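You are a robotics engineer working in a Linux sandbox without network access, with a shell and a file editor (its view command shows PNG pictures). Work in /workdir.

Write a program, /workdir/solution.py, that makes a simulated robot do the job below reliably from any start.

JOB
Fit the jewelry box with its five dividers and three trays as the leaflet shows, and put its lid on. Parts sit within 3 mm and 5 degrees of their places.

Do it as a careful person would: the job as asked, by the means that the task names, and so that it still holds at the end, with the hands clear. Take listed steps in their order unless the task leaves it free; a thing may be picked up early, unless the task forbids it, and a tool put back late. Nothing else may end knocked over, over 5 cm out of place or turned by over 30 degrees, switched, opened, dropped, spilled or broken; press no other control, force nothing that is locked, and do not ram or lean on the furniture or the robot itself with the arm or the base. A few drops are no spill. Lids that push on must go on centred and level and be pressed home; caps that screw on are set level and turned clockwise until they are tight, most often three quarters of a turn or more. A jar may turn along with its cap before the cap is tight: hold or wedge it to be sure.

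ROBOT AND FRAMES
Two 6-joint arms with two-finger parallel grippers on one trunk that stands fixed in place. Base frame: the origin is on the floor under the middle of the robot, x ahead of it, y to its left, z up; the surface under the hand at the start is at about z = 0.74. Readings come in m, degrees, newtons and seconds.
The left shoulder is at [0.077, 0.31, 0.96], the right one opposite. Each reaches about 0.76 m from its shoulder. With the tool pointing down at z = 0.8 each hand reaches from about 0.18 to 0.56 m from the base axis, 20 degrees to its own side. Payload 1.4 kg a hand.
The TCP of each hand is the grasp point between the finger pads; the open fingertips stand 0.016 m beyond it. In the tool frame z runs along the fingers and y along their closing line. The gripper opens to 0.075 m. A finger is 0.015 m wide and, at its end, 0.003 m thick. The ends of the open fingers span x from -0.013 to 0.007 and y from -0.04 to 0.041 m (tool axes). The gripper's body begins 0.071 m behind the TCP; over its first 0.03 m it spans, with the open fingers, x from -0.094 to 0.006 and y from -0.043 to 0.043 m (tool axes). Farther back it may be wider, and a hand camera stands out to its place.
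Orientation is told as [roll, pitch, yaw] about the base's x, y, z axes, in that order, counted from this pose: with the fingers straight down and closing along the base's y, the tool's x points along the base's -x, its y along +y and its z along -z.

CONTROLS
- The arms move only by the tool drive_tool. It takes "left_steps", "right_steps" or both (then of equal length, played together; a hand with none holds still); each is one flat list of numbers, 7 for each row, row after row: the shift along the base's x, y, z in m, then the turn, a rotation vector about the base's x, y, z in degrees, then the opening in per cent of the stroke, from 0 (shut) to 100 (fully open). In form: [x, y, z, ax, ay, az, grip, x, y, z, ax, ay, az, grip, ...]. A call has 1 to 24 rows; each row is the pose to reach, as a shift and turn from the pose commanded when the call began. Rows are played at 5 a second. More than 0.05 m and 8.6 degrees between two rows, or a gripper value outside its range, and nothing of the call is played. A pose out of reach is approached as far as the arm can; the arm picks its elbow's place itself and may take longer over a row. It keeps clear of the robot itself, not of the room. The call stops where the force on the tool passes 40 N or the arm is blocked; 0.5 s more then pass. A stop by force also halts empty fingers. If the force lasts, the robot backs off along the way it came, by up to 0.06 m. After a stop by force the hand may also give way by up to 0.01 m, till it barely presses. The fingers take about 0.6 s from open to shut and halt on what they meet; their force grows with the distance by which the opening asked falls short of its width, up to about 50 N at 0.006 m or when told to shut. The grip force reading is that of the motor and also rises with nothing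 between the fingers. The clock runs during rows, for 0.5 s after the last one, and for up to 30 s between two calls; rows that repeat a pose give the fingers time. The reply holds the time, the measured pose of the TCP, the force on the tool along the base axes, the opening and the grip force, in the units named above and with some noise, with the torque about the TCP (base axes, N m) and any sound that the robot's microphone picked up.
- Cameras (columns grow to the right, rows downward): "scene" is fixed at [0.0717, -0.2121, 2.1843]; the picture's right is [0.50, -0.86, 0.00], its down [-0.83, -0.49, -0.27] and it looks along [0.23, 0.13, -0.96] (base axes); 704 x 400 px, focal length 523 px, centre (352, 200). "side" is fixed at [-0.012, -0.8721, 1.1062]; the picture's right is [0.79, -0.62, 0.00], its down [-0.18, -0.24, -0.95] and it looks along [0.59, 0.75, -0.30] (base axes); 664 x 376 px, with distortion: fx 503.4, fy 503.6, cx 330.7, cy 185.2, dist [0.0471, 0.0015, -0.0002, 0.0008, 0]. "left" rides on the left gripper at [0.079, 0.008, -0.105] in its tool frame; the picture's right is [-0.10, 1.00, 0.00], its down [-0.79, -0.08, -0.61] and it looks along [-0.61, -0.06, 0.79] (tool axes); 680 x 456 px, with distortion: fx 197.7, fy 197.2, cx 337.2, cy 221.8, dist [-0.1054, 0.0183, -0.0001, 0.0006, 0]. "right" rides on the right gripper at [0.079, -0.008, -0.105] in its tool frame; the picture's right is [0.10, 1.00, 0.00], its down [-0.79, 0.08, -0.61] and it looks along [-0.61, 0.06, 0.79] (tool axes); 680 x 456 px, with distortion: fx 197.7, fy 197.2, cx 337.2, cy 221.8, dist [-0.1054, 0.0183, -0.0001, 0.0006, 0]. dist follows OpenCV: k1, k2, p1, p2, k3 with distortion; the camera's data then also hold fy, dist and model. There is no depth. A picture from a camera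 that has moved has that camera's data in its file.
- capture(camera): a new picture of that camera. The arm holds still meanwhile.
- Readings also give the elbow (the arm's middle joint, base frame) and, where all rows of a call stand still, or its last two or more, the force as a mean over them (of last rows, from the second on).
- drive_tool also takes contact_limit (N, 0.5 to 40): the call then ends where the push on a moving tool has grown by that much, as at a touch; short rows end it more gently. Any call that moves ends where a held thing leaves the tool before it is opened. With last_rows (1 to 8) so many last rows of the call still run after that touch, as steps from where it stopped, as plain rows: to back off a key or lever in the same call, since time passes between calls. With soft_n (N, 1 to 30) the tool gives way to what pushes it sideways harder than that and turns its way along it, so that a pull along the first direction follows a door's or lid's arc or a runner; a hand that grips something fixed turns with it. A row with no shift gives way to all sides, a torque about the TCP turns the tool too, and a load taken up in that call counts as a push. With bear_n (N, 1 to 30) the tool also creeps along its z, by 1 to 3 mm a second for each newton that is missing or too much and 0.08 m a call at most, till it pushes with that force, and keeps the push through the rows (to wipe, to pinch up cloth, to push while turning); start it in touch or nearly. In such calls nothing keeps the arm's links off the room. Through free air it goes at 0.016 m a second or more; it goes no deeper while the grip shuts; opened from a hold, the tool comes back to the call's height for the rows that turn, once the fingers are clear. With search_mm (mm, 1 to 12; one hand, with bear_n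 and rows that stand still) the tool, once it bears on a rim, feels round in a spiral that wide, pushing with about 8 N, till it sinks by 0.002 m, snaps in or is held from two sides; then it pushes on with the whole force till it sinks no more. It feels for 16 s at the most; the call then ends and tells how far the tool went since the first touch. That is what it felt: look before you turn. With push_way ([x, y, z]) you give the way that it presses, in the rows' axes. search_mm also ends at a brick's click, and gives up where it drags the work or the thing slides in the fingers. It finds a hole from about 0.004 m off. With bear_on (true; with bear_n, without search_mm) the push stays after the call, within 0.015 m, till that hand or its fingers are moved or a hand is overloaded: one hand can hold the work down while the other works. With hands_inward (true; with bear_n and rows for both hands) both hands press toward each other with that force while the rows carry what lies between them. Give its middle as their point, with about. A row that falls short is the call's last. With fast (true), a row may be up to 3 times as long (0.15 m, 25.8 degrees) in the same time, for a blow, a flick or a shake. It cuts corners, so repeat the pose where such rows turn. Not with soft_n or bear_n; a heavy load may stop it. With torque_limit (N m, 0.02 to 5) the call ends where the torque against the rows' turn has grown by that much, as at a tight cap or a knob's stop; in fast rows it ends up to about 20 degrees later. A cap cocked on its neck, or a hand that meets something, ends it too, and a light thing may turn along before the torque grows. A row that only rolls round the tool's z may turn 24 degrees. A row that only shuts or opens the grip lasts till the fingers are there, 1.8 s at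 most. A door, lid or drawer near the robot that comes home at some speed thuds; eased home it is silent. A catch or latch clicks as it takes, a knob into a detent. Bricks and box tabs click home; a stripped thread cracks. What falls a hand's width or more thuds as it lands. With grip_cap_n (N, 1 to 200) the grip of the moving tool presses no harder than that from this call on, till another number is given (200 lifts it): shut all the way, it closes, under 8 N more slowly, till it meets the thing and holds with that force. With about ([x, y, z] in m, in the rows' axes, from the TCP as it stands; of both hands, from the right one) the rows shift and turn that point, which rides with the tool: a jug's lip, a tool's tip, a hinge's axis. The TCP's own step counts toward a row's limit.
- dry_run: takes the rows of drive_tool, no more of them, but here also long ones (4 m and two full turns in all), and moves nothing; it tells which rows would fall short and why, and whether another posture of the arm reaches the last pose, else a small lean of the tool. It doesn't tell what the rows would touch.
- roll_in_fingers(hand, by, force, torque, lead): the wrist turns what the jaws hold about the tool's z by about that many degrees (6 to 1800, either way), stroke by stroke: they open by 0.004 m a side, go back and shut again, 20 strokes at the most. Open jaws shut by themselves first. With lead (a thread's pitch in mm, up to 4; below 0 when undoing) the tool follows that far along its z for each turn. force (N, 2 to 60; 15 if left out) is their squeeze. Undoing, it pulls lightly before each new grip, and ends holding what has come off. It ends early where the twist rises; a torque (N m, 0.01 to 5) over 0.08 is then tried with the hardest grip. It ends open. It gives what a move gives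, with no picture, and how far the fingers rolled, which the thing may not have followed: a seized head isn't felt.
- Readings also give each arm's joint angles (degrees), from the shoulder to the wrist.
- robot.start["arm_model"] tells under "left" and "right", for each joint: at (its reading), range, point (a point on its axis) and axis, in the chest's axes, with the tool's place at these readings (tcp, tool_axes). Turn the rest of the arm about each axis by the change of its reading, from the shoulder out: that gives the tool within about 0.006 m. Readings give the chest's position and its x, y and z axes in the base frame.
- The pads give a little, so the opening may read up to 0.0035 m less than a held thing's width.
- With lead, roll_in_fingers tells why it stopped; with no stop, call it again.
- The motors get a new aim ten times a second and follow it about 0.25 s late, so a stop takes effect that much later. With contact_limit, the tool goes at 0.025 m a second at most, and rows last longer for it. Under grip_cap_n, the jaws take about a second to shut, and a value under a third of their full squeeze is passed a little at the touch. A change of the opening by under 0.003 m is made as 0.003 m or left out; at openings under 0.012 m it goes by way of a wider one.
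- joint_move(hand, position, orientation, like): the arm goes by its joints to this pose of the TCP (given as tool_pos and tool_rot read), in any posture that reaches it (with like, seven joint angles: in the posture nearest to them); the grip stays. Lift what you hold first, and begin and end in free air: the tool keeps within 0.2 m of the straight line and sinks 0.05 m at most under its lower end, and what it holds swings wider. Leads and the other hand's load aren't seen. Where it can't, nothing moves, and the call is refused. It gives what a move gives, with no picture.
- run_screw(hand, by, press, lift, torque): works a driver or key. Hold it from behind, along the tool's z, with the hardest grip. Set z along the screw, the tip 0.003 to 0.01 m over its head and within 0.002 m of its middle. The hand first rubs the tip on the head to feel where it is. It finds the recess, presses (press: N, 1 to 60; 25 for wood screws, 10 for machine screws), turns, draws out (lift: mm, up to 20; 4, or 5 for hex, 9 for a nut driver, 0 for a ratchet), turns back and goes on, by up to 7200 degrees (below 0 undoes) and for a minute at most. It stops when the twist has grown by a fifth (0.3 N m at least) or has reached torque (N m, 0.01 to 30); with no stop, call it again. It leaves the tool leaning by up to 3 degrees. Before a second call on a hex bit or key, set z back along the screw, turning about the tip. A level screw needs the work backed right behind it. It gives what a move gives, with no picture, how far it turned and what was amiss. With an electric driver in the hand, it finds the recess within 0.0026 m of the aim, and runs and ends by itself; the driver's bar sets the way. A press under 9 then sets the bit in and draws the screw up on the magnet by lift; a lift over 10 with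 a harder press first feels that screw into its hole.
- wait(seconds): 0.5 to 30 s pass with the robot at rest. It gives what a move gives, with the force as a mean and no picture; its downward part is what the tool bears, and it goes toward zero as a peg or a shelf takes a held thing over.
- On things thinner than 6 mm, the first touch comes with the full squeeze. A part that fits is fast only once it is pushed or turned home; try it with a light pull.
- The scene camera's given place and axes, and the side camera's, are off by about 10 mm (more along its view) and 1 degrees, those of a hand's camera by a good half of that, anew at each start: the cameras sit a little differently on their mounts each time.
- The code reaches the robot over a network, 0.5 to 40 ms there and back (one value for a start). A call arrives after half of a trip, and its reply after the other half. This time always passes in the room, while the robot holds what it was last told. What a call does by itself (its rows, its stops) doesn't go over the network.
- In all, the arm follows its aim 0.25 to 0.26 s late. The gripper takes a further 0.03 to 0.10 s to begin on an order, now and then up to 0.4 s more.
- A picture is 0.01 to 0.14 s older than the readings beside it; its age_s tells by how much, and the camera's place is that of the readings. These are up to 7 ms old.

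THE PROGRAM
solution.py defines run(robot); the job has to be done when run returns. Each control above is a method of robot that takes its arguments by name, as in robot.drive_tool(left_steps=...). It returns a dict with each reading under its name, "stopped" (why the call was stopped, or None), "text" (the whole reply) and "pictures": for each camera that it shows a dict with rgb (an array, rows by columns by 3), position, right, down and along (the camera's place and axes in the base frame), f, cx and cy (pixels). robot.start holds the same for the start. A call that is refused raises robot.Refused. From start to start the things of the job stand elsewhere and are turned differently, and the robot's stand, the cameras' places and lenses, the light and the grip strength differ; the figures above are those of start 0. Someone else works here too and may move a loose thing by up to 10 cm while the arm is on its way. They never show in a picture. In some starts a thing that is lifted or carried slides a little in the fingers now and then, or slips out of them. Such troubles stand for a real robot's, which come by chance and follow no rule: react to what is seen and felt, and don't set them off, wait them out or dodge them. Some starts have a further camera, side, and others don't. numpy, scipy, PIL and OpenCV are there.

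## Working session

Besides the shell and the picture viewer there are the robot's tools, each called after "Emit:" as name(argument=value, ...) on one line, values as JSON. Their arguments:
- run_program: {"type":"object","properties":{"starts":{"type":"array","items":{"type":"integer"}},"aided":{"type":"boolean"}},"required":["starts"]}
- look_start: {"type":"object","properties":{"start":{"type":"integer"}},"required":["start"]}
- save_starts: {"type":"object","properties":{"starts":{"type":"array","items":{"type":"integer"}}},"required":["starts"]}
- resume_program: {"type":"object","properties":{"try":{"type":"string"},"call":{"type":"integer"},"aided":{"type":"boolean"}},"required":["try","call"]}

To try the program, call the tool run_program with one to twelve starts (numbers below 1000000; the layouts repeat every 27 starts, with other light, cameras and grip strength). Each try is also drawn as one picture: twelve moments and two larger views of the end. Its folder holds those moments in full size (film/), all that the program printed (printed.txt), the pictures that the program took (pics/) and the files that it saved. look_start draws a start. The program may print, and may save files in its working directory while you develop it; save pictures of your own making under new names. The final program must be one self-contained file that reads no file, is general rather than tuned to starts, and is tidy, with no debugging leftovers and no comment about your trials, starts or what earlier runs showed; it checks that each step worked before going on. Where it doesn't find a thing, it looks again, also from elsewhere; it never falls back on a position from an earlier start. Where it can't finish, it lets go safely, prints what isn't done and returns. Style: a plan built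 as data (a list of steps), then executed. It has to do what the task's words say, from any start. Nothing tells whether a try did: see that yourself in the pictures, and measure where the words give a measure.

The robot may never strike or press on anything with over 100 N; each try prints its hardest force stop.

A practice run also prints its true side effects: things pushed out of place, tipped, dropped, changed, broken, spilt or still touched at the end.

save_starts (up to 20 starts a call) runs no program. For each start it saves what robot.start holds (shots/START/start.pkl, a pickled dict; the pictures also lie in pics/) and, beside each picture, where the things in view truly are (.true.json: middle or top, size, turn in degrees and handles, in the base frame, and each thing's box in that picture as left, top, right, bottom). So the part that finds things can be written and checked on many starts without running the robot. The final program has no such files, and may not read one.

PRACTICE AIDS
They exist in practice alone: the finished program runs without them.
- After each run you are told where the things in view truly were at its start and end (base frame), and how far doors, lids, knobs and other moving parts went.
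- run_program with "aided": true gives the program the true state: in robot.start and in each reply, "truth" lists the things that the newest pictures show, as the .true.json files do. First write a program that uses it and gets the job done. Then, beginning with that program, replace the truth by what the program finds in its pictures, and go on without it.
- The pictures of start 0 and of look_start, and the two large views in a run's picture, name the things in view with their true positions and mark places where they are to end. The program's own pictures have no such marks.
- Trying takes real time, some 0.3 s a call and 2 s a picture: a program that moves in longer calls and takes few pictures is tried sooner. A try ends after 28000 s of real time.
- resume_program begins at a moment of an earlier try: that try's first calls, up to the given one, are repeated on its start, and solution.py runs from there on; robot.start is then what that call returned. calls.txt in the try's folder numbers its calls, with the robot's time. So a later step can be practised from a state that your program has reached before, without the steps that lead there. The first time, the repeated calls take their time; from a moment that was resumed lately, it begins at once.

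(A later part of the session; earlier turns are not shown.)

Emit:
run_program(starts=[112,113,114,115], aided=true)

```text
start 112: the program ran to its end; ended at 1108 s after 767 calls; force stops 0; side effects: none; picture: runs/030_start112/film.png
truly, at the start (base frame, m): jewelry box middle [0.485, 0.013, 0.771], turned -76.0 degrees; long divider middle [0.545, 0.294, 0.763], turned -95.0 degrees; long divider middle [0.593, 0.29, 0.763], turned -95.0 degrees; short divider middle [0.402, 0.306, 0.763], turned -95.0 degrees; short divider middle [0.45, 0.302, 0.763], turned -95.0 degrees; short divider middle [0.498, 0.298, 0.763], turned -95.0 degrees; red-lined tray middle [0.433, -0.411, 0.758], turned 165.0 degrees; green-lined tray middle [0.294, -0.125, 0.749], turned -29.0 degrees; blue-lined tray middle [0.432, -0.285, 0.758], turned -90.0 degrees; jewelry box lid middle [0.603, -0.244, 0.766], turned 82.0 degrees; tray board middle [0.514, -0.285, 0.744], turned -90.0 degrees; divider board middle [0.522, 0.296, 0.749], turned -95.0 degrees
truly, at the end (base frame, m): jewelry box middle [0.361, 0.05, 0.771], turned -100.0 degrees; long divider middle [0.382, 0.046, 0.762], turned 80.0 degrees; long divider middle [0.341, 0.053, 0.762], turned 80.0 degrees; short divider middle [0.353, 0.005, 0.762], turned 170.0 degrees; short divider middle [0.361, 0.049, 0.762], turned 170.0 degrees; short divider middle [0.369, 0.094, 0.762], turned 170.0 degrees; red-lined tray middle [0.433, -0.411, 0.758], turned 165.0 degrees; green-lined tray middle [0.294, -0.125, 0.749], turned -29.0 degrees; blue-lined tray middle [0.432, -0.285, 0.758], turned -90.0 degrees; jewelry box lid middle [0.603, -0.244, 0.766], turned 82.0 degrees; divider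 board middle [0.522, 0.296, 0.749], turned -95.0 degrees; tray board middle [0.514, -0.285, 0.744], turned -90.0 degrees
#69 fit the far long divider: dropped on purpose
#76 fit the far long divider: no grasp reaches the long
#154 fit the far long divider: the right arm stopped: out of reach
#359 fit the right short divider: dropped on purpose
#483 fit the middle short divider: dropped on purpose
#518 fit the middle short divider: dropped on purpose
#662 fit the left short divider: the left arm stopped: stopped in row 4 (left hand): the held thing left the tool; the commanded pose is now the measured one
#767 done
#767 end t=1108 real=1486

start 113: the program ran to its end; ended at 912 s after 483 calls; force stops 0; side effects: none; picture: runs/030_start113/film.png
truly, at the start (base frame, m): jewelry box middle [0.495, 0.058, 0.771], turned -68.0 degrees; long divider middle [0.545, 0.35, 0.763], turned -91.0 degrees; long divider middle [0.592, 0.349, 0.763], turned -91.0 degrees; short divider middle [0.401, 0.353, 0.763], turned -91.0 degrees; short divider middle [0.449, 0.352, 0.763], turned -91.0 degrees; short divider middle [0.497, 0.351, 0.763], turned -91.0 degrees; red-lined tray middle [0.38, -0.426, 0.754], turned 101.0 degrees; green-lined tray middle [0.474, -0.148, 0.758], turned -113.0 degrees; blue-lined tray middle [0.415, -0.291, 0.758], turned 37.0 degrees; jewelry box lid middle [0.631, -0.36, 0.766], turned -48.0 degrees; tray board middle [0.516, -0.258, 0.744], turned -95.0 degrees; divider board middle [0.521, 0.351, 0.749], turned -91.0 degrees
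truly, at the end (base frame, m): jewelry box middle [0.405, 0.038, 0.771], turned -77.0 degrees; long divider middle [0.425, 0.042, 0.762], turned 103.0 degrees; long divider middle [0.386, 0.034, 0.762], turned -77.0 degrees; short divider middle [0.416, -0.006, 0.762], turned -167.0 degrees; short divider middle [0.406, 0.04, 0.789], turned -163.0 degrees; short divider middle [0.497, 0.351, 0.763], turned -91.0 degrees; red-lined tray middle [0.38, -0.426, 0.754], turned 101.0 degrees; green-lined tray middle [0.474, -0.148, 0.758], turned -113.0 degrees; blue-lined tray middle [0.415, -0.291, 0.758], turned 37.0 degrees; jewelry box lid middle [0.631, -0.36, 0.766], turned -48.0 degrees; divider board middle [0.521, 0.351, 0.749], turned -91.0 degrees; tray board middle [0.516, -0.258, 0.744], turned -95.0 degrees
#269 fit the right short divider: dropped on purpose
#397 fit the middle short divider: dropped on purpose
#409 fit the middle short divider: the short is not where it was
#422 fit the middle short divider: the short is not where it was
#437 fit the middle short divider: the short is not where it was
#447 fit the middle short divider: the short is not where it was
#457 fit the middle short divider: the short is not where it was
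#466 fit the middle short divider: the short is not where it was
#481 fit the middle short divider: the short is not where it was
#483 not done: fit the middle short divider; fit the left short divider
#483 end t=912 real=1348

start 114: the program ran to its end; ended at 1944 s after 1260 calls; force stops 0; side effects: none; picture: runs/030_start114/film.png
truly, at the start (base frame, m): jewelry box middle [0.488, -0.006, 0.771], turned -121.0 degrees; long divider middle [0.552, 0.321, 0.763], turned -89.0 degrees; long divider middle [0.6, 0.322, 0.763], turned -89.0 degrees; short divider middle [0.408, 0.318, 0.763], turned -89.0 degrees; short divider middle [0.456, 0.319, 0.763], turned -89.0 degrees; short divider middle [0.504, 0.32, 0.763], turned -89.0 degrees; red-lined tray middle [0.444, -0.518, 0.749], turned -90.0 degrees; green-lined tray middle [0.325, -0.179, 0.754], turned 95.0 degrees; blue-lined tray middle [0.394, -0.328, 0.758], turned 74.0 degrees; jewelry box lid middle [0.691, -0.357, 0.765], turned -161.0 degrees; tray board middle [0.522, -0.314, 0.744], turned -90.0 degrees; divider board middle [0.528, 0.32, 0.749], turned -89.0 degrees
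truly, at the end (base frame, m): jewelry box middle [0.392, 0.02, 0.771], turned -105.0 degrees; long divider middle [0.412, 0.016, 0.762], turned -105.0 degrees; long divider middle [0.372, 0.025, 0.762], turned 75.0 degrees; short divider middle [0.303, -0.465, 0.754], turned 157.0 degrees; short divider middle [0.457, 0.319, 0.763], turned -89.0 degrees; short divider middle [0.505, 0.32, 0.763], turned -89.0 degrees; red-lined tray middle [0.444, -0.518, 0.749], turned -90.0 degrees; green-lined tray middle [0.325, -0.179, 0.754], turned 95.0 degrees; blue-lined tray middle [0.394, -0.328, 0.758], turned 74.0 degrees; jewelry box lid middle [0.691, -0.357, 0.765], turned -161.0 degrees; tray board middle [0.522, -0.314, 0.744], turned -90.0 degrees; divider board middle [0.529, 0.32, 0.749], turned -89.0 degrees
#71 fit the far long divider: the left arm stopped: stopped in row 5 (left hand): the held thing left the tool; the commanded pose is now the measured one
#99 fit the far long divider: the fingers missed the long
#126 fit the far long divider: the fingers missed the long
#143 fit the far long divider: the long is not where it was
#155 fit the far long divider: the long is not where it was
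#175 fit the far long divider: the fingers did not get round the long
#291 fit the near long divider: dropped on purpose
#321 fit the near long divider: the fingers missed the long
#332 fit the near long divider: the long is not where it was
#466 fit the right short divider: dropped on purpose
#654 fit the right short divider: the short does not go down
#790 fit the right short divider: the short does not go down
#924 fit the right short divider: the short does not go down
#927 fit the right short divider: the right arm stopped: stopped in row 11 (right hand): the held thing left the tool; the commanded pose is now the measured one
#1084 fit the right short divider: the short does not go down
#1218 fit the right short divider: the short does not go down
#1227 fit the right short divider: the right arm stopped: stopped in row 9 (right hand): the held thing left the tool; the commanded pose is now the measured one
#1260 not done: fit the right short divider; fit the middle short divider; fit the left short divider
#1260 end t=1944 real=2955

start 115: the program ran to its end; ended at 1213 s after 608 calls; force stops 0; side effects: none; picture: runs/030_start115/film.png
truly, at the start (base frame, m): jewelry box middle [0.553, 0.078, 0.771], turned -104.0 degrees; long divider middle [0.602, 0.389, 0.763], turned -90.0 degrees; long divider middle [0.65, 0.388, 0.763], turned -90.0 degrees; short divider middle [0.458, 0.39, 0.763], turned -90.0 degrees; short divider middle [0.506, 0.39, 0.763], turned -90.0 degrees; short divider middle [0.554, 0.389, 0.763], turned -90.0 degrees; red-lined tray middle [0.491, -0.358, 0.758], turned 80.0 degrees; green-lined tray middle [0.381, -0.095, 0.754], turned -93.0 degrees; blue-lined tray middle [0.443, -0.234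, 0.758], turned -2.0 degrees; jewelry box lid middle [0.721, -0.268, 0.766], turned 130.0 degrees; divider board middle [0.578, 0.389, 0.749], turned -90.0 degrees
truly, at the end (base frame, m): jewelry box middle [0.358, 0.063, 0.771], turned -77.0 degrees; long divider middle [0.378, 0.068, 0.762], turned -77.0 degrees; long divider middle [0.338, 0.058, 0.762], turned -77.0 degrees; short divider middle [0.463, 0.207, 0.743], turned -150.0 degrees; short divider middle [0.369, 0.02, 0.762], turned -167.0 degrees; short divider middle [0.358, 0.063, 0.762], turned 13.0 degrees; red-lined tray middle [0.491, -0.358, 0.758], turned 80.0 degrees; green-lined tray middle [0.381, -0.095, 0.754], turned -93.0 degrees; blue-lined tray middle [0.443, -0.234, 0.758], turned -2.0 degrees; jewelry box lid middle [0.721, -0.268, 0.766], turned 130.0 degrees; divider board middle [0.574, 0.387, 0.749], turned -92.0 degrees
#151 fit the near long divider: dropped on purpose
#303 fit the right short divider: dropped on purpose
#313 fit the right short divider: the short is not where it was
#452 fit the middle short divider: dropped on purpose
#466 fit the middle short divider: the short is not where it was
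#566 fit the left short divider: no grasp reaches the short
#570 fit the left short divider: no grasp reaches the short
#574 fit the left short divider: no grasp reaches the short
#580 fit the left short divider: no grasp reaches the short
#587 fit the left short divider: no grasp reaches the short
#594 fit the left short divider: no grasp reaches the short
#600 fit the left short divider: no grasp reaches the short
#606 fit the left short divider: no grasp reaches the short
#608 not done: fit the left short divider
#608 end t=1213 real=1750
```

```bash
cd /workdir; cat tmp/scan.txt; for s in 112 113 114 115; do echo == $s; grep -E "DROP|PRINT|examined|meeting|approach|gripped|set_aside|hold " runs/030_start$s/say.txt | cut -c1-230 | awk '/DROP|left the tool/{p=1} p' | head -48; done
```

```text
s2 [('green', 'missing', [np.float64(1.0)])]
s3 [('box', 744, [755.0, -653.0], [np.float64(0.4418604651162791)])]
s4 [('green', 'missing', [np.float64(0.391304347826087)])]
s5 [('green', 'missing', [np.float64(0.5652173913043478)])]
s7 [('short', 'missing', [np.float64(0.5238095238095238), np.float64(0.38095238095238093), np.float64(0.19047619047619047)]), ('green', 'missing', [np.float64(0.7391304347826086)]), ('blue', 'missing', [np.float64(0.8695652173913043)])]
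s9 [('box', 684, [755.0, 647.0], [np.float64(0.4418604651162791)])]
s11 [('green', 'missing', [np.float64(1.0)])]
s12 [('blue', 'missing', [np.float64(0.9130434782608695)])]
s15 [('short', 508, [768.0, -47.0], [np.float64(0.7142857142857143), np.float64(0.5238095238095238), np.float64(0.3333333333333333)]), ('green', 'missing', [np.float64(0.782608695652174)])]
s18 [('green', 'missing', [np.float64(0.9130434782608695)])]
s19 [('green', 'missing', [np.float64(1.0)])]
s20 [('box', 'missing', [np.float64(0.5116279069767442)])]
s21 [('short', 496, [720.0, -40.0], [np.float64(0.7142857142857143), np.float64(0.7142857142857143), np.float64(0.38095238095238093)]), ('short', 'missing', [np.float64(0.7142857142857143), np.float64(0.7142857142857143), np.float64(0.38095238095238093)]), ('green', 'missing', [np.float64(1.0)])]
s24 [('green', 'missing', [np.float64(1.0)])]
s25 [('green', 'missing', [np.float64(0.391304347826087)])]
s200 [('board', 'missing', [np.float64(0.2898550724637681)]), ('blue', 'missing', [np.float64(0.9130434782608695)])]
s202 [('board', 'missing', [np.float64(0.34782608695652173)]), ('short', 495, [707.0, -147.0], [np.float64(0.7142857142857143), np.float64(0.6190476190476191), np.float64(0.38095238095238093)]), ('short', 'missing', [np.float64(0.7142857142857143), np.float64(0.6190476190476191), np.float64(0.38095238095238093)])]
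s203 [('green', 'missing', [np.float64(0.7391304347826086)])]
s207 [('green', 'missing', [np.float64(1.0)])]
s208 [('green', 'missing', [np.float64(0.782608695652174)])]
s212 [('green', 'missing', [np.float64(0.9130434782608695)]), ('blue', 'missing', [np.float64(1.0)])]
s213 [('box', 717, [245.0, -638.0], [np.float64(0.4418604651162791)]), ('board', 'missing', [np.float64(0.4927536231884058)]), ('red', 'missing', [np.float64(1.0)]), ('green', 'missing', [np.float64(0.6956521739130435)]), ('blue', 'missing', [np.float64(1.0)])]
s215 [('red', 'missing', [np.float64(0.6521739130434783)]), ('green', 'missing', [np.float64(0.6956521739130435)])]
s218 [('red', 'missing', [np.float64(0.6086956521739131)])]
s220 [('box', 723, [755.0, -670.0], [np.float64(0.32558139534883723)]), ('board', 'missing', [np.float64(0.3188405797101449)]), ('short', 605, [795.0, -245.0], [np.float64(0.7142857142857143), np.float64(0.5714285714285714), np.float64(0.38095238095238093)])]
s222 [('green', 'missing', [np.float64(0.4782608695652174)])]
s223 [('green', 'missing', [np.float64(0.6956521739130435)])]
s225 [('blue', 'missing', [np.float64(0.8695652173913043)])]
s226 [('green', 'missing', [np.float64(0.9130434782608695)])]
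s227 [('green', 'missing', [np.float64(0.6956521739130435)])]
s228 [('short', 487, [698.0, -128.0], [np.float64(0.7142857142857143), np.float64(0.6190476190476191), np.float64(0.42857142857142855)]), ('short', 'missing', [np.float64(0.7142857142857143), np.float64(0.6190476190476191), np.float64(0.42857142857142855)]), ('blue', 'missing', [np.float64(0.782608695652174)])]
s229 [('box', 718, [755.0, -682.0], [np.float64(0.46511627906976744)])]
s231 [('green', 'missing', [np.float64(0.6956521739130435)]), ('blue', 'missing', [np.float64(0.6521739130434783)])]
s233 [('green', 'missing', [np.float64(0.2608695652173913)])]
s234 [('green', 'missing', [np.float64(1.0)])]
s235 [('red', 33, [403.0, -465.0], [np.float64(0.0)])]
s237 [('box', 733, [785.0, -612.0], [np.float64(0.4883720930232558)]), ('green', 'missing', [np.float64(1.0)])]
s239 [('green', 'missing', [np.float64(1.0)]), ('blue', 'missing', [np.float64(0.7391304347826086)])]
s241 [('green', 'missing', [np.float64(0.5652173913043478)]), ('blue', 'missing', [np.float64(0.6956521739130435)])]
s246 [('green', 'missing', [np.float64(1.0)])]
s247 [('box', 762, [755.0, -667.0], [np.float64(0.4418604651162791)])]
s249 [('short', 'missing', [np.float64(0.7142857142857143), np.float64(0.5714285714285714), np.float64(0.3333333333333333)]), ('green', 'missing', [np.float64(1.0)]), ('blue', 'missing', [np.float64(0.8695652173913043)])]
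s250 [('blue', 'missing', [np.float64(0.30434782608695654)])]
s254 [('box', 727, [782.0, -607.0], [np.float64(0.5348837209302325)]), ('blue', 'missing', [np.float64(0.7391304347826086)])]
s255 [('short', 551, [845.0, -105.0], [np.float64(0.6190476190476191), np.float64(0.38095238095238093), np.float64(0.2857142857142857)])]
s256 [('short', 'missing', [np.float64(0.47619047619047616), np.float64(0.0), np.float64(0.0)])]
s261 [('box', 772, [788.0, -620.0], [np.float64(0.4186046511627907)]), ('red', 'missing', [np.float64(0.8260869565217391)]), ('green', 'missing', [np.float64(0.6086956521739131)])]
s262 [('box', 701, [552.0, 665.0], [np.float64(0.5813953488372093)])]
s264 [('green', 'missing', [np.float64(1.0)])]
s265 [('green', 'missing', [np.float64(0.34782608695652173)])]
s266 [('board', 'missing', [np.float64(0.3333333333333333)]), ('green', 'missing', [np.float64(1.0)])]
s267 [('board', 'missing', [np.float64(0.2898550724637681)]), ('green', 'missing', [np.float64(1.0)])]
s268 [('green', 'missing', [np.float64(0.8260869565217391)])]
s273 [('green', 'missing', [np.float64(0.5652173913043478)])]
s275 [('box', 762, [242.0, -638.0], [np.float64(0.3953488372093023)]), ('green', 'missing', [np.float64(0.6086956521739131)])]
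s276 [('box', 'missing', [np.float64(0.3953488372093023)])]
s277 [('blue', 'missing', [np.float64(1.0)])]
finished 148
== 112
#66 DROP long 2 of 49 at [549.7 276.7 823.2]
#69 PRINT fit the far long divider: dropped on purpose
#76 examined long at [550.  282.5] True [553.8 283.5 761.2] tilt 90 ['L:long 1.00/135/s0'] ERR [ 1.2  0.6 -0.8] [([0.547, 0.291, 0.762], 90), ([0.594, 0.29, 0.763], 7)]
#76 PRINT fit the far long divider: no grasp reaches the long
#81 examined long at [550.  282.5] True [554.2 284.1 761.3] tilt 90 ['L:long 0.99/138/s0'] ERR [ 1.6  0.5 -0.7] [([0.547, 0.291, 0.762], 90), ([0.594, 0.29, 0.763], 7)]
#81 approach long left pitch 90 roll 0 w 27.6 cost 12.1 [567.5 287.8 761.2] 105
#100 gripped w 26.9 miss [-0.8  0.6  2.1  0.1 -0.2 -0.2] err [ 6.5 -5.5  1.4 -0.5 -0.7  0.2]
#104 hold [ 0.7 -0.3 -2.2 -0.5  0.3  0.4] w 26.9
#104 meeting left [ 444.  -143.   926.9] [ 47.6  36.2 114.2 -47.9  99.3  76.7] taker [11.3 25.4 87.2 62.7 67.5 12.2] gap 30
#108 hold [ 0.5 -0.2 -1.9 -0.4  0.2  0.3] w 26.9
#108 approach long right pitch 0 roll -3 w 6.0 cost 0.8 [ 399.1 -148.2  903. ] 180
#126 gripped w 5.4 miss [ 0.9 -0.2  1.4 -0.1  0.1 -0. ] err [ 4.4 -5.2 -0.7  1.2 -4.   3.1]
#132 hold [-0.7 -0.2 -1.6  0.6 -0.2  0.1] w 5.4
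#132 set_aside long
#135 hold [-0.9 -0.2  1.2  0.5 -0.1  0. ] w 5.3
#153 approach long right pitch 10 roll 0 w 6.0 cost 1.1 [ 259.8 -318.9  739.7] 90
#154 PRINT fit the far long divider: the right arm stopped: out of reach
#160 examined long at [ 252.5 -320. ] True [ 257.3 -317.4  755.2] tilt 1 ['R:long 1.00/319/s0'] ERR [ 0.3 -0.3  1. ] [([0.253, -0.315, 0.754], 0), ([0.593, 0.29, 0.763], 0)]
#160 approach long right pitch 15 roll 0 w 6.0 cost 2.2 [ 257.2 -317.5  741.4] 91
#177 gripped w 5.3 miss [-0.1  0.8 -1.1 -0.3 -0.2  0.3] err [ 1.2  0.3  2.3  0.6 -3.1  3.8]
#181 hold [ 1.3 -0.1  1.   0.   0.3 -0. ] w 5.3
#241 approach long left pitch 0 roll 12 w 6.0 cost 4.0 [598.6 283.2 749.4] 85
#259 gripped w 5.4 miss [-1.4  0.2  0.  -1.   0.1  0.1] err [10.5 -5.4  0.7 -0.4 -1.4  0.6]
#263 hold [ 1.   0.   3.7 -0.7 -1.7 -0.3] w 6.1
#331 approach short left pitch 0 roll 0 w 6.0 cost 0.0 [411.  300.1 749. ] 85
#350 gripped w 5.3 miss [-0.  -1.   0.4 -0.1  0.4 -0.2] err [ 9.  -4.2  0.2 -0.2 -1.9  0.6]
#354 hold [-0.1 -0.2  0.4  0.1 -0.4 -0.2] w 5.3
#356 DROP short 1 of 26 at [417.6 293.7 824.6]
#359 PRINT fit the right short divider: dropped on purpose
#366 examined short at [420.  297.5] True [418.6 294.6 771.7] tilt 1 ['L:short 1.00/202/s0'] ERR [-0.1  0.7 -1.4] [([0.409, 0.3, 0.773], 0), ([0.451, 0.302, 0.763], 0), ([0.498, 0.298, 0.763], 0)]
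#366 approach short left pitch 0 roll 0 w 6.0 cost 0.0 [418.7 294.4 757.9] 84
#384 gripped w 5.3 miss [-0.8 -1.2  0.3  0.1 -0.1 -0. ] err [ 9.7 -4.1  0.4 -0.2 -1.8  0.8]
#388 hold [ 0.5 -0.2  0.1 -0.2  0.2 -0.2] w 5.3
#457 approach short left pitch 0 roll 0 w 6.0 cost 0.0 [460.  296.2 749. ] 85
#475 gripped w 5.3 miss [-0.3  0.2  1.   0.1  0.1  0.1] err [ 9.8 -3.5  0.2 -0.2 -1.7  0.9]
#479 hold [ 0.5 -0.2 -0.2  0.2 -0.4 -0.3] w 5.3
#480 DROP short 8 of 26 at [454.4 223.  825.8]
#483 PRINT fit the middle short divider: dropped on purpose
#492 examined short at [ 715. -175.] True [ 705.8 -178.6  754. ] tilt 5 ['R:short 0.60/197/s8>0.80/205/s4'] ERR [116.  369.4  -8.4] [([0.353, 0.005, 0.762], 0), ([0.446, 0.226, 0.763], 0), ([0.498, 0.298, 0.763], 0)]
#492 approach short left pitch 0 roll 0 w 6.0 cost 0.0 [455.9 220.  749. ] 61
#510 gripped w 5.3 miss [-1.8 -0.3  0.8 -0.1 -0.2 -0.5] err [10.8 -5.1 -0.2 -0.4 -1.7  1.3]
#514 hold [ 1.1 -0.2  0.1 -0.2  0.4 -0.3] w 5.3
#515 DROP short 5 of 20 at [446.9 180.3 825.3]
#518 PRINT fit the middle short divider: dropped on purpose
#526 examined short at [370. 240.] True [373.4 243.9 751.5] tilt 89 ['L:short 1.00/86/s0'] ERR [-0.8 -0.3 -0.8] [([0.353, 0.005, 0.762], 0), ([0.364, 0.249, 0.752], 90), ([0.498, 0.298, 0.763], 0)]
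#526 approach short left pitch 89 roll 0 w 27.7 cost 4.5 [374.  257.7 751.2] -2
#544 gripped w 26.9 miss [-0.5  0.8  1.9  0.4  0.2 -0.1] err [10.2 -5.9 -1.7 -0.8 -1.5  1.2]
#548 hold [ 1.2 -0.  -2.5 -0.9 -0.2 -0.3] w 26.9
== 113
#266 DROP short 8 of 21 at [452.4 243.3 834.2]
#269 PRINT fit the right short divider: dropped on purpose
#278 examined short at [447.5 240. ] True [450.3 242.7 762.9] tilt 2 ['L:short 1.00/204/s0'] ERR [-0.5 -0.  -1.2] [([0.452, 0.237, 0.763], 0), ([0.449, 0.352, 0.763], 0), ([0.497, 0.351, 0.763], 0)]
#278 approach short left pitch 10 roll 0 w 6.0 cost 0.4 [450.4 242.3 749.1] 62
#296 gripped w 5.1 miss [-0.2  0.1  0.4  0.1 -0.  -0. ] err [-1.9  3.8  1.1 -0.9 -3.1  0.3]
#300 hold [ 0.   0.2 -0.   0.5 -0.4  0.1] w 5.1
#371 approach short left pitch 0 roll 0 w 6.0 cost 0.0 [446.6 358.1 749. ] 89
#389 gripped w 5.1 miss [ 1.  -0.9  0.1  0.1  0.   0.1] err [-2.2  9.   0.6  0.5 -3.1  0.7]
#393 hold [-0.7  0.2  0.1  0.4 -0.2  0.1] w 5.1
#394 DROP short 20 of 21 at [411.9  54.3 827.8]
#397 PRINT fit the middle short divider: dropped on purpose
#406 examined short at [400.  50.] True [414.1  41.7 799.5] tilt 46 ['L:short 0.64/205/s1>0.95/87/s0'] ERR [6.1 6.9 9.7] [([0.416, -0.006, 0.762], 0), ([0.406, 0.04, 0.789], 26), ([0.497, 0.351, 0.763], 0)]
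#406 approach short left pitch 39 roll 0 w 22.2 cost 0.0 [421.   34.7 789.9] 17
#409 PRINT fit the middle short divider: the short is not where it was
#415 examined short at [330.    7.5] False [414.   41.6 799.6] tilt 46 ['L:shortX0.52/161/s12>0.59/231/s6'] ERR [5.8 6.8 9.8] [([0.416, -0.006, 0.762], 0), ([0.406, 0.04, 0.789], 26), ([0.497, 0.351, 0.763], 0)]
#419 examined short at [410.  -47.5] True [429.1 -60.2 833.4] tilt 22 ['R:short 0.61/163/s3>0.67/62/s2'] ERR [62.6  0.1 70.2] [([0.416, -0.006, 0.762], 0), ([0.406, 0.04, 0.789], 26), ([0.497, 0.351, 0.763], 0)]
#419 approach short right pitch 20 roll -3 w 6.0 cost 3.2 [424.2 -61.7 820.6] 18
#422 PRINT fit the middle short divider: the short is not where it was
#428 examined short at [415.  -47.5] True [436.5 -41.2 839.9] tilt 37 ['R:short 0.66/94/s1>0.34/132/s10'] ERR [44.9 11.5 76.5] [([0.416, -0.006, 0.762], 0), ([0.406, 0.04, 0.789], 26), ([0.497, 0.351, 0.763], 0)]
#428 approach short right pitch 40 roll -3 w 6.0 cost 8.9 [428.3 -42.7 828.9] 10
#437 PRINT fit the middle short divider: the short is not where it was
#444 examined short at [415.  -47.5] True [409.1 -44.4 819. ] tilt 112 ['R:short 0.66/84/s5>0.46/98/s15'] ERR [ 42.1 -19.1  55.3] [([0.416, -0.006, 0.762], 0), ([0.406, 0.04, 0.789], 26), ([0.497, 0.351, 0.763], 0)]
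#444 approach short right pitch 112 roll 0 w 27.7 cost 3.7 [407.5 -31.7 824.2] 13
#447 PRINT fit the middle short divider: the short is not where it was
#454 examined short at [417.5 -47.5] True [444.2 -63.  839.4] tilt 24 ['R:short 0.86/44/s0'] ERR [67.8 12.4 75.3] [([0.416, -0.006, 0.762], 0), ([0.406, 0.04, 0.789], 26), ([0.497, 0.351, 0.763], 0)]
#454 approach short right pitch 5 roll 0 w 6.0 cost 0.6 [449.7 -62.  826.8] 10
#457 PRINT fit the middle short divider: the short is not where it was
#463 examined short at [417.5 -47.5] True [433.4 -48.8 817.1] tilt 30 ['R:short 0.89/72/s0'] ERR [51.2  4.9 53. ] [([0.416, -0.006, 0.762], 0), ([0.406, 0.04, 0.789], 26), ([0.497, 0.351, 0.763], 0)]
#463 approach short right pitch 33 roll 0 w 19.0 cost 2.2 [431.9 -42.1 805.2] 12
#466 PRINT fit the middle short divider: the short is not where it was
#473 examined short at [417.5 -47.5] True [440.  -41.2 839.8] tilt 24 ['R:short 0.66/65/s1>0.53/120/s17'] ERR [45.2 14.7 75.7] [([0.416, -0.006, 0.762], 0), ([0.406, 0.04, 0.789], 26), ([0.497, 0.351, 0.763], 0)]
#473 approach short right pitch 5 roll 0 w 6.0 cost 0.6 [445.5 -40.  827.2] 12
#481 PRINT fit the middle short divider: the short is not where it was
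#483 PRINT not done: fit the middle short divider; fit the left short divider
#483 PRINT end t=912 real=1348
== 114
#71 PRINT fit the far long divider: the left arm stopped: stopped in row 5 (left hand): the held thing left the tool; the commanded pose is now the measured one
#80 examined long at [570.  307.5] True [577.8 309.8 758.1] tilt 100 ['L:long 0.69/289/s0>0.69/288/s0'] ERR [ 1.2 -3.3 -0.2] [([0.574, 0.31, 0.758], 112), ([0.6, 0.322, 0.763], 0)]
#80 approach long left pitch 100 roll -6 w 28.2 cost 6.0 [564.2 308.9 760.6] 93
#99 PRINT fit the far long divider: the fingers missed the long
#106 examined long at [570.  307.5] True [577.  309.4 758.5] tilt 111 ['L:long 0.83/300/s0'] ERR [-0.3 -1.  -0.8] [([0.572, 0.308, 0.759], 112), ([0.6, 0.322, 0.763], 0)]
#106 approach long left pitch 111 roll 6 w 27.9 cost 1.1 [564.1 308.1 763.4] 95
#126 PRINT fit the far long divider: the fingers missed the long
#133 examined long at [580.  307.5] True [580.8 306.9 779.5] tilt 27 ['L:long 0.67/129/s4>0.91/179/s1'] ERR [ 0.9 -1.2 16.2] [([0.576, 0.307, 0.763], 180), ([0.6, 0.322, 0.763], 0)]
#133 approach long left pitch 0 roll 0 w 6.0 cost 0.3 [586.6 304.7 767.1] 90
#137 approach long left pitch 26 roll -6 w 17.4 cost 1.5 [588.  307.9 766.1] 89
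#143 PRINT fit the far long divider: the long is not where it was
#149 examined long at [577.5 307.5] True [587.5 310.1 764.4] tilt 31 ['L:long 0.98/149/s0'] ERR [-3.5  6.8  1. ] [([0.576, 0.307, 0.763], 180), ([0.6, 0.322, 0.763], 0)]
#149 approach long left pitch 31 roll -9 w 19.3 cost 2.9 [594.6 310.4 752.6] 94
#155 PRINT fit the far long divider: the long is not where it was
#162 examined long at [577.5 307.5] True [587.8 310.  764.6] tilt 31 ['L:long 0.97/149/s0'] ERR [-3.3  6.7  1.2] [([0.576, 0.307, 0.763], 180), ([0.6, 0.322, 0.763], 0)]
#162 approach long left pitch 32 roll 6 w 19.3 cost 1.5 [594.8 310.5 752.7] 94
#175 PRINT fit the far long divider: the fingers did not get round the long
#182 examined long at [580.  307.5] True [581.3 309.7 763.1] tilt 1 ['L:long 0.82/254/s0'] ERR [-1.2 -0.8 -0.2] [([0.577, 0.307, 0.763], 180), ([0.6, 0.322, 0.763], 0)]
#182 approach long left pitch 5 roll -3 w 6.0 cost 0.5 [581.6 309.8 749.3] 96
#200 gripped w 5.4 miss [ 0.3  1.   0.8 -0.8 -0.2  0.2] err [-0.2  3.1  0.7 -0.1 -3.5  1.8]
#204 hold [-0.8 -0.1  0.2 -0.6 -0.1  0.4] w 5.4
#265 approach long left pitch 0 roll -9 w 6.0 cost 2.2 [604.4 324.2 749.1] 91
#283 gripped w 5.4 miss [-0.5 -0.2  0.9  0.   0.  -0.1] err [-0.3  3.5  1.6 -0.3 -3.5  1.6]
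#287 hold [ 0.7  0.  -0.4  0.2  0.5  0.1] w 5.4
#288 DROP long 15 of 21 at [438.5  72.2 825.3]
#291 PRINT fit the near long divider: dropped on purpose
#300 examined long at [437.5  42.5] True [434.   58.9 808.1] tilt 82 ['L:long 0.75/143/s0'] ERR [-0.  -7.5 10.7] [([0.4, 0.01, 0.762], 180), ([0.439, 0.05, 0.797], 46)]
#300 approach long right pitch 81 roll 0 w 28.2 cost 0.0 [421.9  65.2 806.2] 67
#321 PRINT fit the near long divider: the fingers missed the long
#329 examined long at [445.   47.5] True [449.9  54.1 798.9] tilt 27 ['L:long 0.92/186/s1'] ERR [-2.4  9.9  0.8] [([0.406, 0.011, 0.762], 180), ([0.44, 0.049, 0.798], 24)]
#329 approach long left pitch 25 roll 0 w 17.2 cost 0.3 [456.1  52.8 786.6] 57
#332 PRINT fit the near long divider: the long is not where it was
#338 examined long at [445.   47.5] True [442.   51.9 798.1] tilt 24 ['L:long 0.98/272/s3'] ERR [1.1 0.3 0. ] [([0.406, 0.011, 0.762], 180), ([0.44, 0.049, 0.798], 24)]
#338 approach long right pitch 5 roll 0 w 6.0 cost 1.4 [443.8  57.2 785.5] 63
#343 approach long left pitch 5 roll 9 w 6.0 cost 3.3 [443.3  57.7 785.1] 63
#348 approach long right pitch 15 roll 0 w 6.0 cost 3.3 [443.2  57.9 785.1] 63
#352 approach long left pitch 5 roll 9 w 6.0 cost 3.3 [443.2  57.9 785.1] 63
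#371 gripped w 5.3 miss [ 0.2 -1.2  1.   0.6 -0.2 -0.1] err [-2.5 -6.6 -0.7 -3.9 -3.2  0.6]
#375 hold [-0.   0.1 -0.5 -0.   0.3 -0.1] w 5.3
#437 approach short left pitch 5 roll 0 w 6.0 cost 0.1 [412.2 322.3 749.1] 91
#458 gripped w 5.3 miss [ 2.6 -0.8  0.6  0.3  0.2  0.5] err [ 4.8  4.9  1.2 -0.7 -4.1  1.4]
#462 hold [-2.4 -0.1 -0.3 -0.  -0.1 -0.1] w 5.2
#463 DROP short 15 of 28 at [437.5 132.3 831.5]
#466 PRINT fit the right short divider: dropped on purpose
#475 examined short at [392.5 232.5] True [397.6 236.4 752.4] tilt 90 ['L:short 0.99/99/s0'] ERR [0.1 1.2 0.4] [([0.395, 0.232, 0.752], 90), ([0.457, 0.319, 0.763], 0), ([0.505, 0.32, 0.763], 0)]
#475 approach short left pitch 90 roll 0 w 27.6 cost 4.0 [408.6 244.8 752.3] 128
#493 gripped w 26.9 miss [-1.4 -0.9  2.  -0.  -0.   0.1] err [-0.1 -1.8 -1.9 -1.2 -3.1  1.6]
#497 hold [ 1.3  0.3 -3.1  0.  -0.3  0.1] w 26.9
== 115
#148 DROP long 11 of 25 at [552.  201.4 820.5]
#151 PRINT fit the near long divider: dropped on purpose
#160 examined long at [557.5 195. ] True [570.9 199.5 748. ] tilt 92 ['L:long 1.00/136/s0'] ERR [ 0.1  0.5 -2.1] [([0.378, 0.068, 0.762], 0), ([0.561, 0.199, 0.749], 90)]
#160 approach long left pitch 92 roll 0 w 27.8 cost 0.0 [557.1 199.1 748.4] 91
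#179 gripped w 27.0 miss [-0.7 -2.3  3.2  0.1  0.2  0.2] err [13.2  3.8  0.5 -3.1 -2.4  3.1]
#183 hold [ 1.2 -0.  -3.2  1.  -0.1  0.4] w 27.0
#183 meeting left [420.2 -88.3 923.6] [ 28.8  53.  102.3 -66.1  28.6  91. ] taker [ 36.3  11.6 101.   55.3  98.8  35.3] gap 46
#187 hold [ 0.9  0.3 -2.6  1.1 -0.8  0.3] w 27.0
#187 approach long right pitch 15 roll 0 w 6.0 cost 1.0 [ 341.7 -102.   907.6] 1
#206 gripped w 5.1 miss [ 1.2  0.9  0.9 -0.1 -0.   0.2] err [ 11.3 -10.9  -7.   -2.2   3.8   4.8]
#212 hold [-1.3 -0.  -1.1 -0.1  0.   0.1] w 5.1
#274 approach short left pitch 5 roll 0 w 6.0 cost 0.1 [467.5 382.6 749.2] 89
#293 gripped w 5.4 miss [ 0.4 -0.1  1.1  0.  -0.4  0.2] err [14.3 -2.8  2.3 -2.  -3.6  4.6]
#297 hold [-0.1 -0.2 -0.1  0.8  0.2  0.5] w 5.4
#300 DROP short 10 of 21 at [470.8 201.4 827.2]
#303 PRINT fit the right short divider: dropped on purpose
#310 examined short at [470.  197.5] True [459.4 206.1 789.6] tilt 23 ['L:short 0.62/195/s24>0.78/102/s0'] ERR [ -3.3 -15.8  45.8] [([0.463, 0.207, 0.743], 90), ([0.5, 0.389, 0.763], 10), ([0.548, 0.388, 0.763], 10)]
#310 approach short left pitch 15 roll 3 w 6.0 cost 1.6 [454.5 203.9 776.9] 22
#313 PRINT fit the right short divider: the short is not where it was
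#319 examined short at [470.  197.5] False [459.4 206.1 789.6] tilt 23 ['L:shortX0.41/183/s0>0.44/178/s4'] ERR [ -4.3 -15.9  45.8] [([0.463, 0.207, 0.743], 90), ([0.5, 0.389, 0.763], 10), ([0.548, 0.388, 0.763], 10)]
#323 examined short at [770.  -42.5] False [459.4 206.1 789.6] tilt 23 ['R:shortX0.49/95/s7>0.52/95/s3'] ERR [ -5.3 -16.5  45.8] [([0.463, 0.207, 0.743], 90), ([0.5, 0.389, 0.763], 10), ([0.548, 0.388, 0.763], 10)]
#326 examined short at [607.5 340. ] False [459.4 206.1 789.6] tilt 23 ['L:shortX0.51/64/s5>0.54/63/s2'] ERR [ -5.5 -16.7  45.8] [([0.463, 0.207, 0.743], 90), ([0.5, 0.389, 0.763], 10), ([0.548, 0.388, 0.763], 10)]
#332 examined short at [467.5 200. ] False [459.4 206.1 789.6] tilt 23 ['L:shortX0.39/211/s0>0.42/213/s4'] ERR [ -5.7 -16.4  45.7] [([0.463, 0.207, 0.743], 90), ([0.5, 0.389, 0.763], 10), ([0.548, 0.388, 0.763], 10)]
#335 examined short at [765.  -32.5] True [800.2 -43.5 768.5] tilt 29 ['R:short 0.98/94/s0'] ERR [314.6 258.8  24. ] [([0.463, 0.207, 0.743], 90), ([0.5, 0.389, 0.763], 10), ([0.548, 0.388, 0.763], 10)]
#335 approach short left pitch 5 roll 0 w 6.0 cost 0.7 [512.8 384.3 748.4] 89
#353 gripped w 5.1 miss [ 0.9 -0.5  0.5  0.  -0.1  0. ] err [12.9 -0.6  4.6 -2.7 -3.6  4.4]
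#357 hold [-0.8 -0.2  0.3  0.1 -0.3  0.6] w 5.1
#426 approach short left pitch 0 roll 0 w 6.0 cost 0.0 [556.1 381.2 748.6] 89
#444 gripped w 5.4 miss [ 0.2 -0.9  1.7  0.  -0.2  0.1] err [ 2.3 -0.2 -1.2 -2.8 -3.8  4.5]
#448 hold [ 0.1  0.1 -1.2  1.   0.1  0.3] w 5.4
#449 DROP short 9 of 28 at [515.7 289.9 825. ]
#452 PRINT fit the middle short divider: dropped on purpose
#461 examined short at [470.  197.5] True [455.9 215.3 796.5] tilt 30 ['L:short 0.37/85/s6>0.65/86/s0'] ERR [-14.  -15.6  52.3] [([0.463, 0.207, 0.743], 90), ([0.369, 0.02, 0.762], 0), ([0.509, 0.293, 0.763], 0)]
#461 approach short left pitch 5 roll 0 w 6.0 cost 0.1 [454.4 208.5 784.5] 26
#466 PRINT fit the middle short divider: the short is not where it was
#472 examined short at [470.  197.5] False [448.4 209.9 800.8] tilt 28 ['L:shortX0.49/120/s9>0.50/107/s1'] ERR [-10.3 -24.3  56.6] [([0.463, 0.207, 0.743], 90), ([0.369, 0.02, 0.762], 0), ([0.509, 0.293, 0.763], 0)]
#475 examined short at [770. -45.] True [793.5 -45.6 772.1] tilt 30 ['R:short 0.99/93/s0'] ERR [317.5 253.2  26.6] [([0.463, 0.207, 0.743], 90), ([0.369, 0.02, 0.762], 0), ([0.509, 0.293, 0.763], 0)]
#475 approach short left pitch 0 roll 0 w 6.0 cost 0.3 [520.8 290.7 749. ] 117
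#493 gripped w 5.1 miss [ 0.   0.4  0.4 -0.9 -0.2  0.2] err [ 7.6 -0.3 -2.6 -2.9 -3.4  4.4]
#497 hold [-0.2  0.   0.4  0.5  0.2  0.4] w 5.1
#566 PRINT fit the left short divider: no grasp reaches the short
#570 PRINT fit the left short divider: no grasp reaches the short
#574 examined short at [770. -45.] True [786.9 -56.  778.6] tilt 31 ['R:short 1.00/92/s0'] ERR [324.  245.   32.7] [([0.463, 0.207, 0.743], 90), ([0.369, 0.02, 0.762], 0), ([0.358, 0.063, 0.762], 0)]
#574 PRINT fit the left short divider: no grasp reaches the short
#580 examined short at [770. -45.] True [789.5 -41.1 759.8] tilt 57 ['R:short 1.00/65/s0'] ERR [310.4 249.8  13.9] [([0.463, 0.207, 0.743], 90), ([0.369, 0.02, 0.762], 0), ([0.358, 0.063, 0.762], 0)]
#580 PRINT fit the left short divider: no grasp reaches the short
#587 examined short at [770. -45.] True [776.  -40.9 768.7] tilt 55 ['R:short 0.94/72/s6'] ERR [308.  235.8  22.9] [([0.463, 0.207, 0.743], 90), ([0.369, 0.02, 0.762], 0), ([0.358, 0.063, 0.762], 0)]
#587 PRINT fit the left short divider: no grasp reaches the short
```

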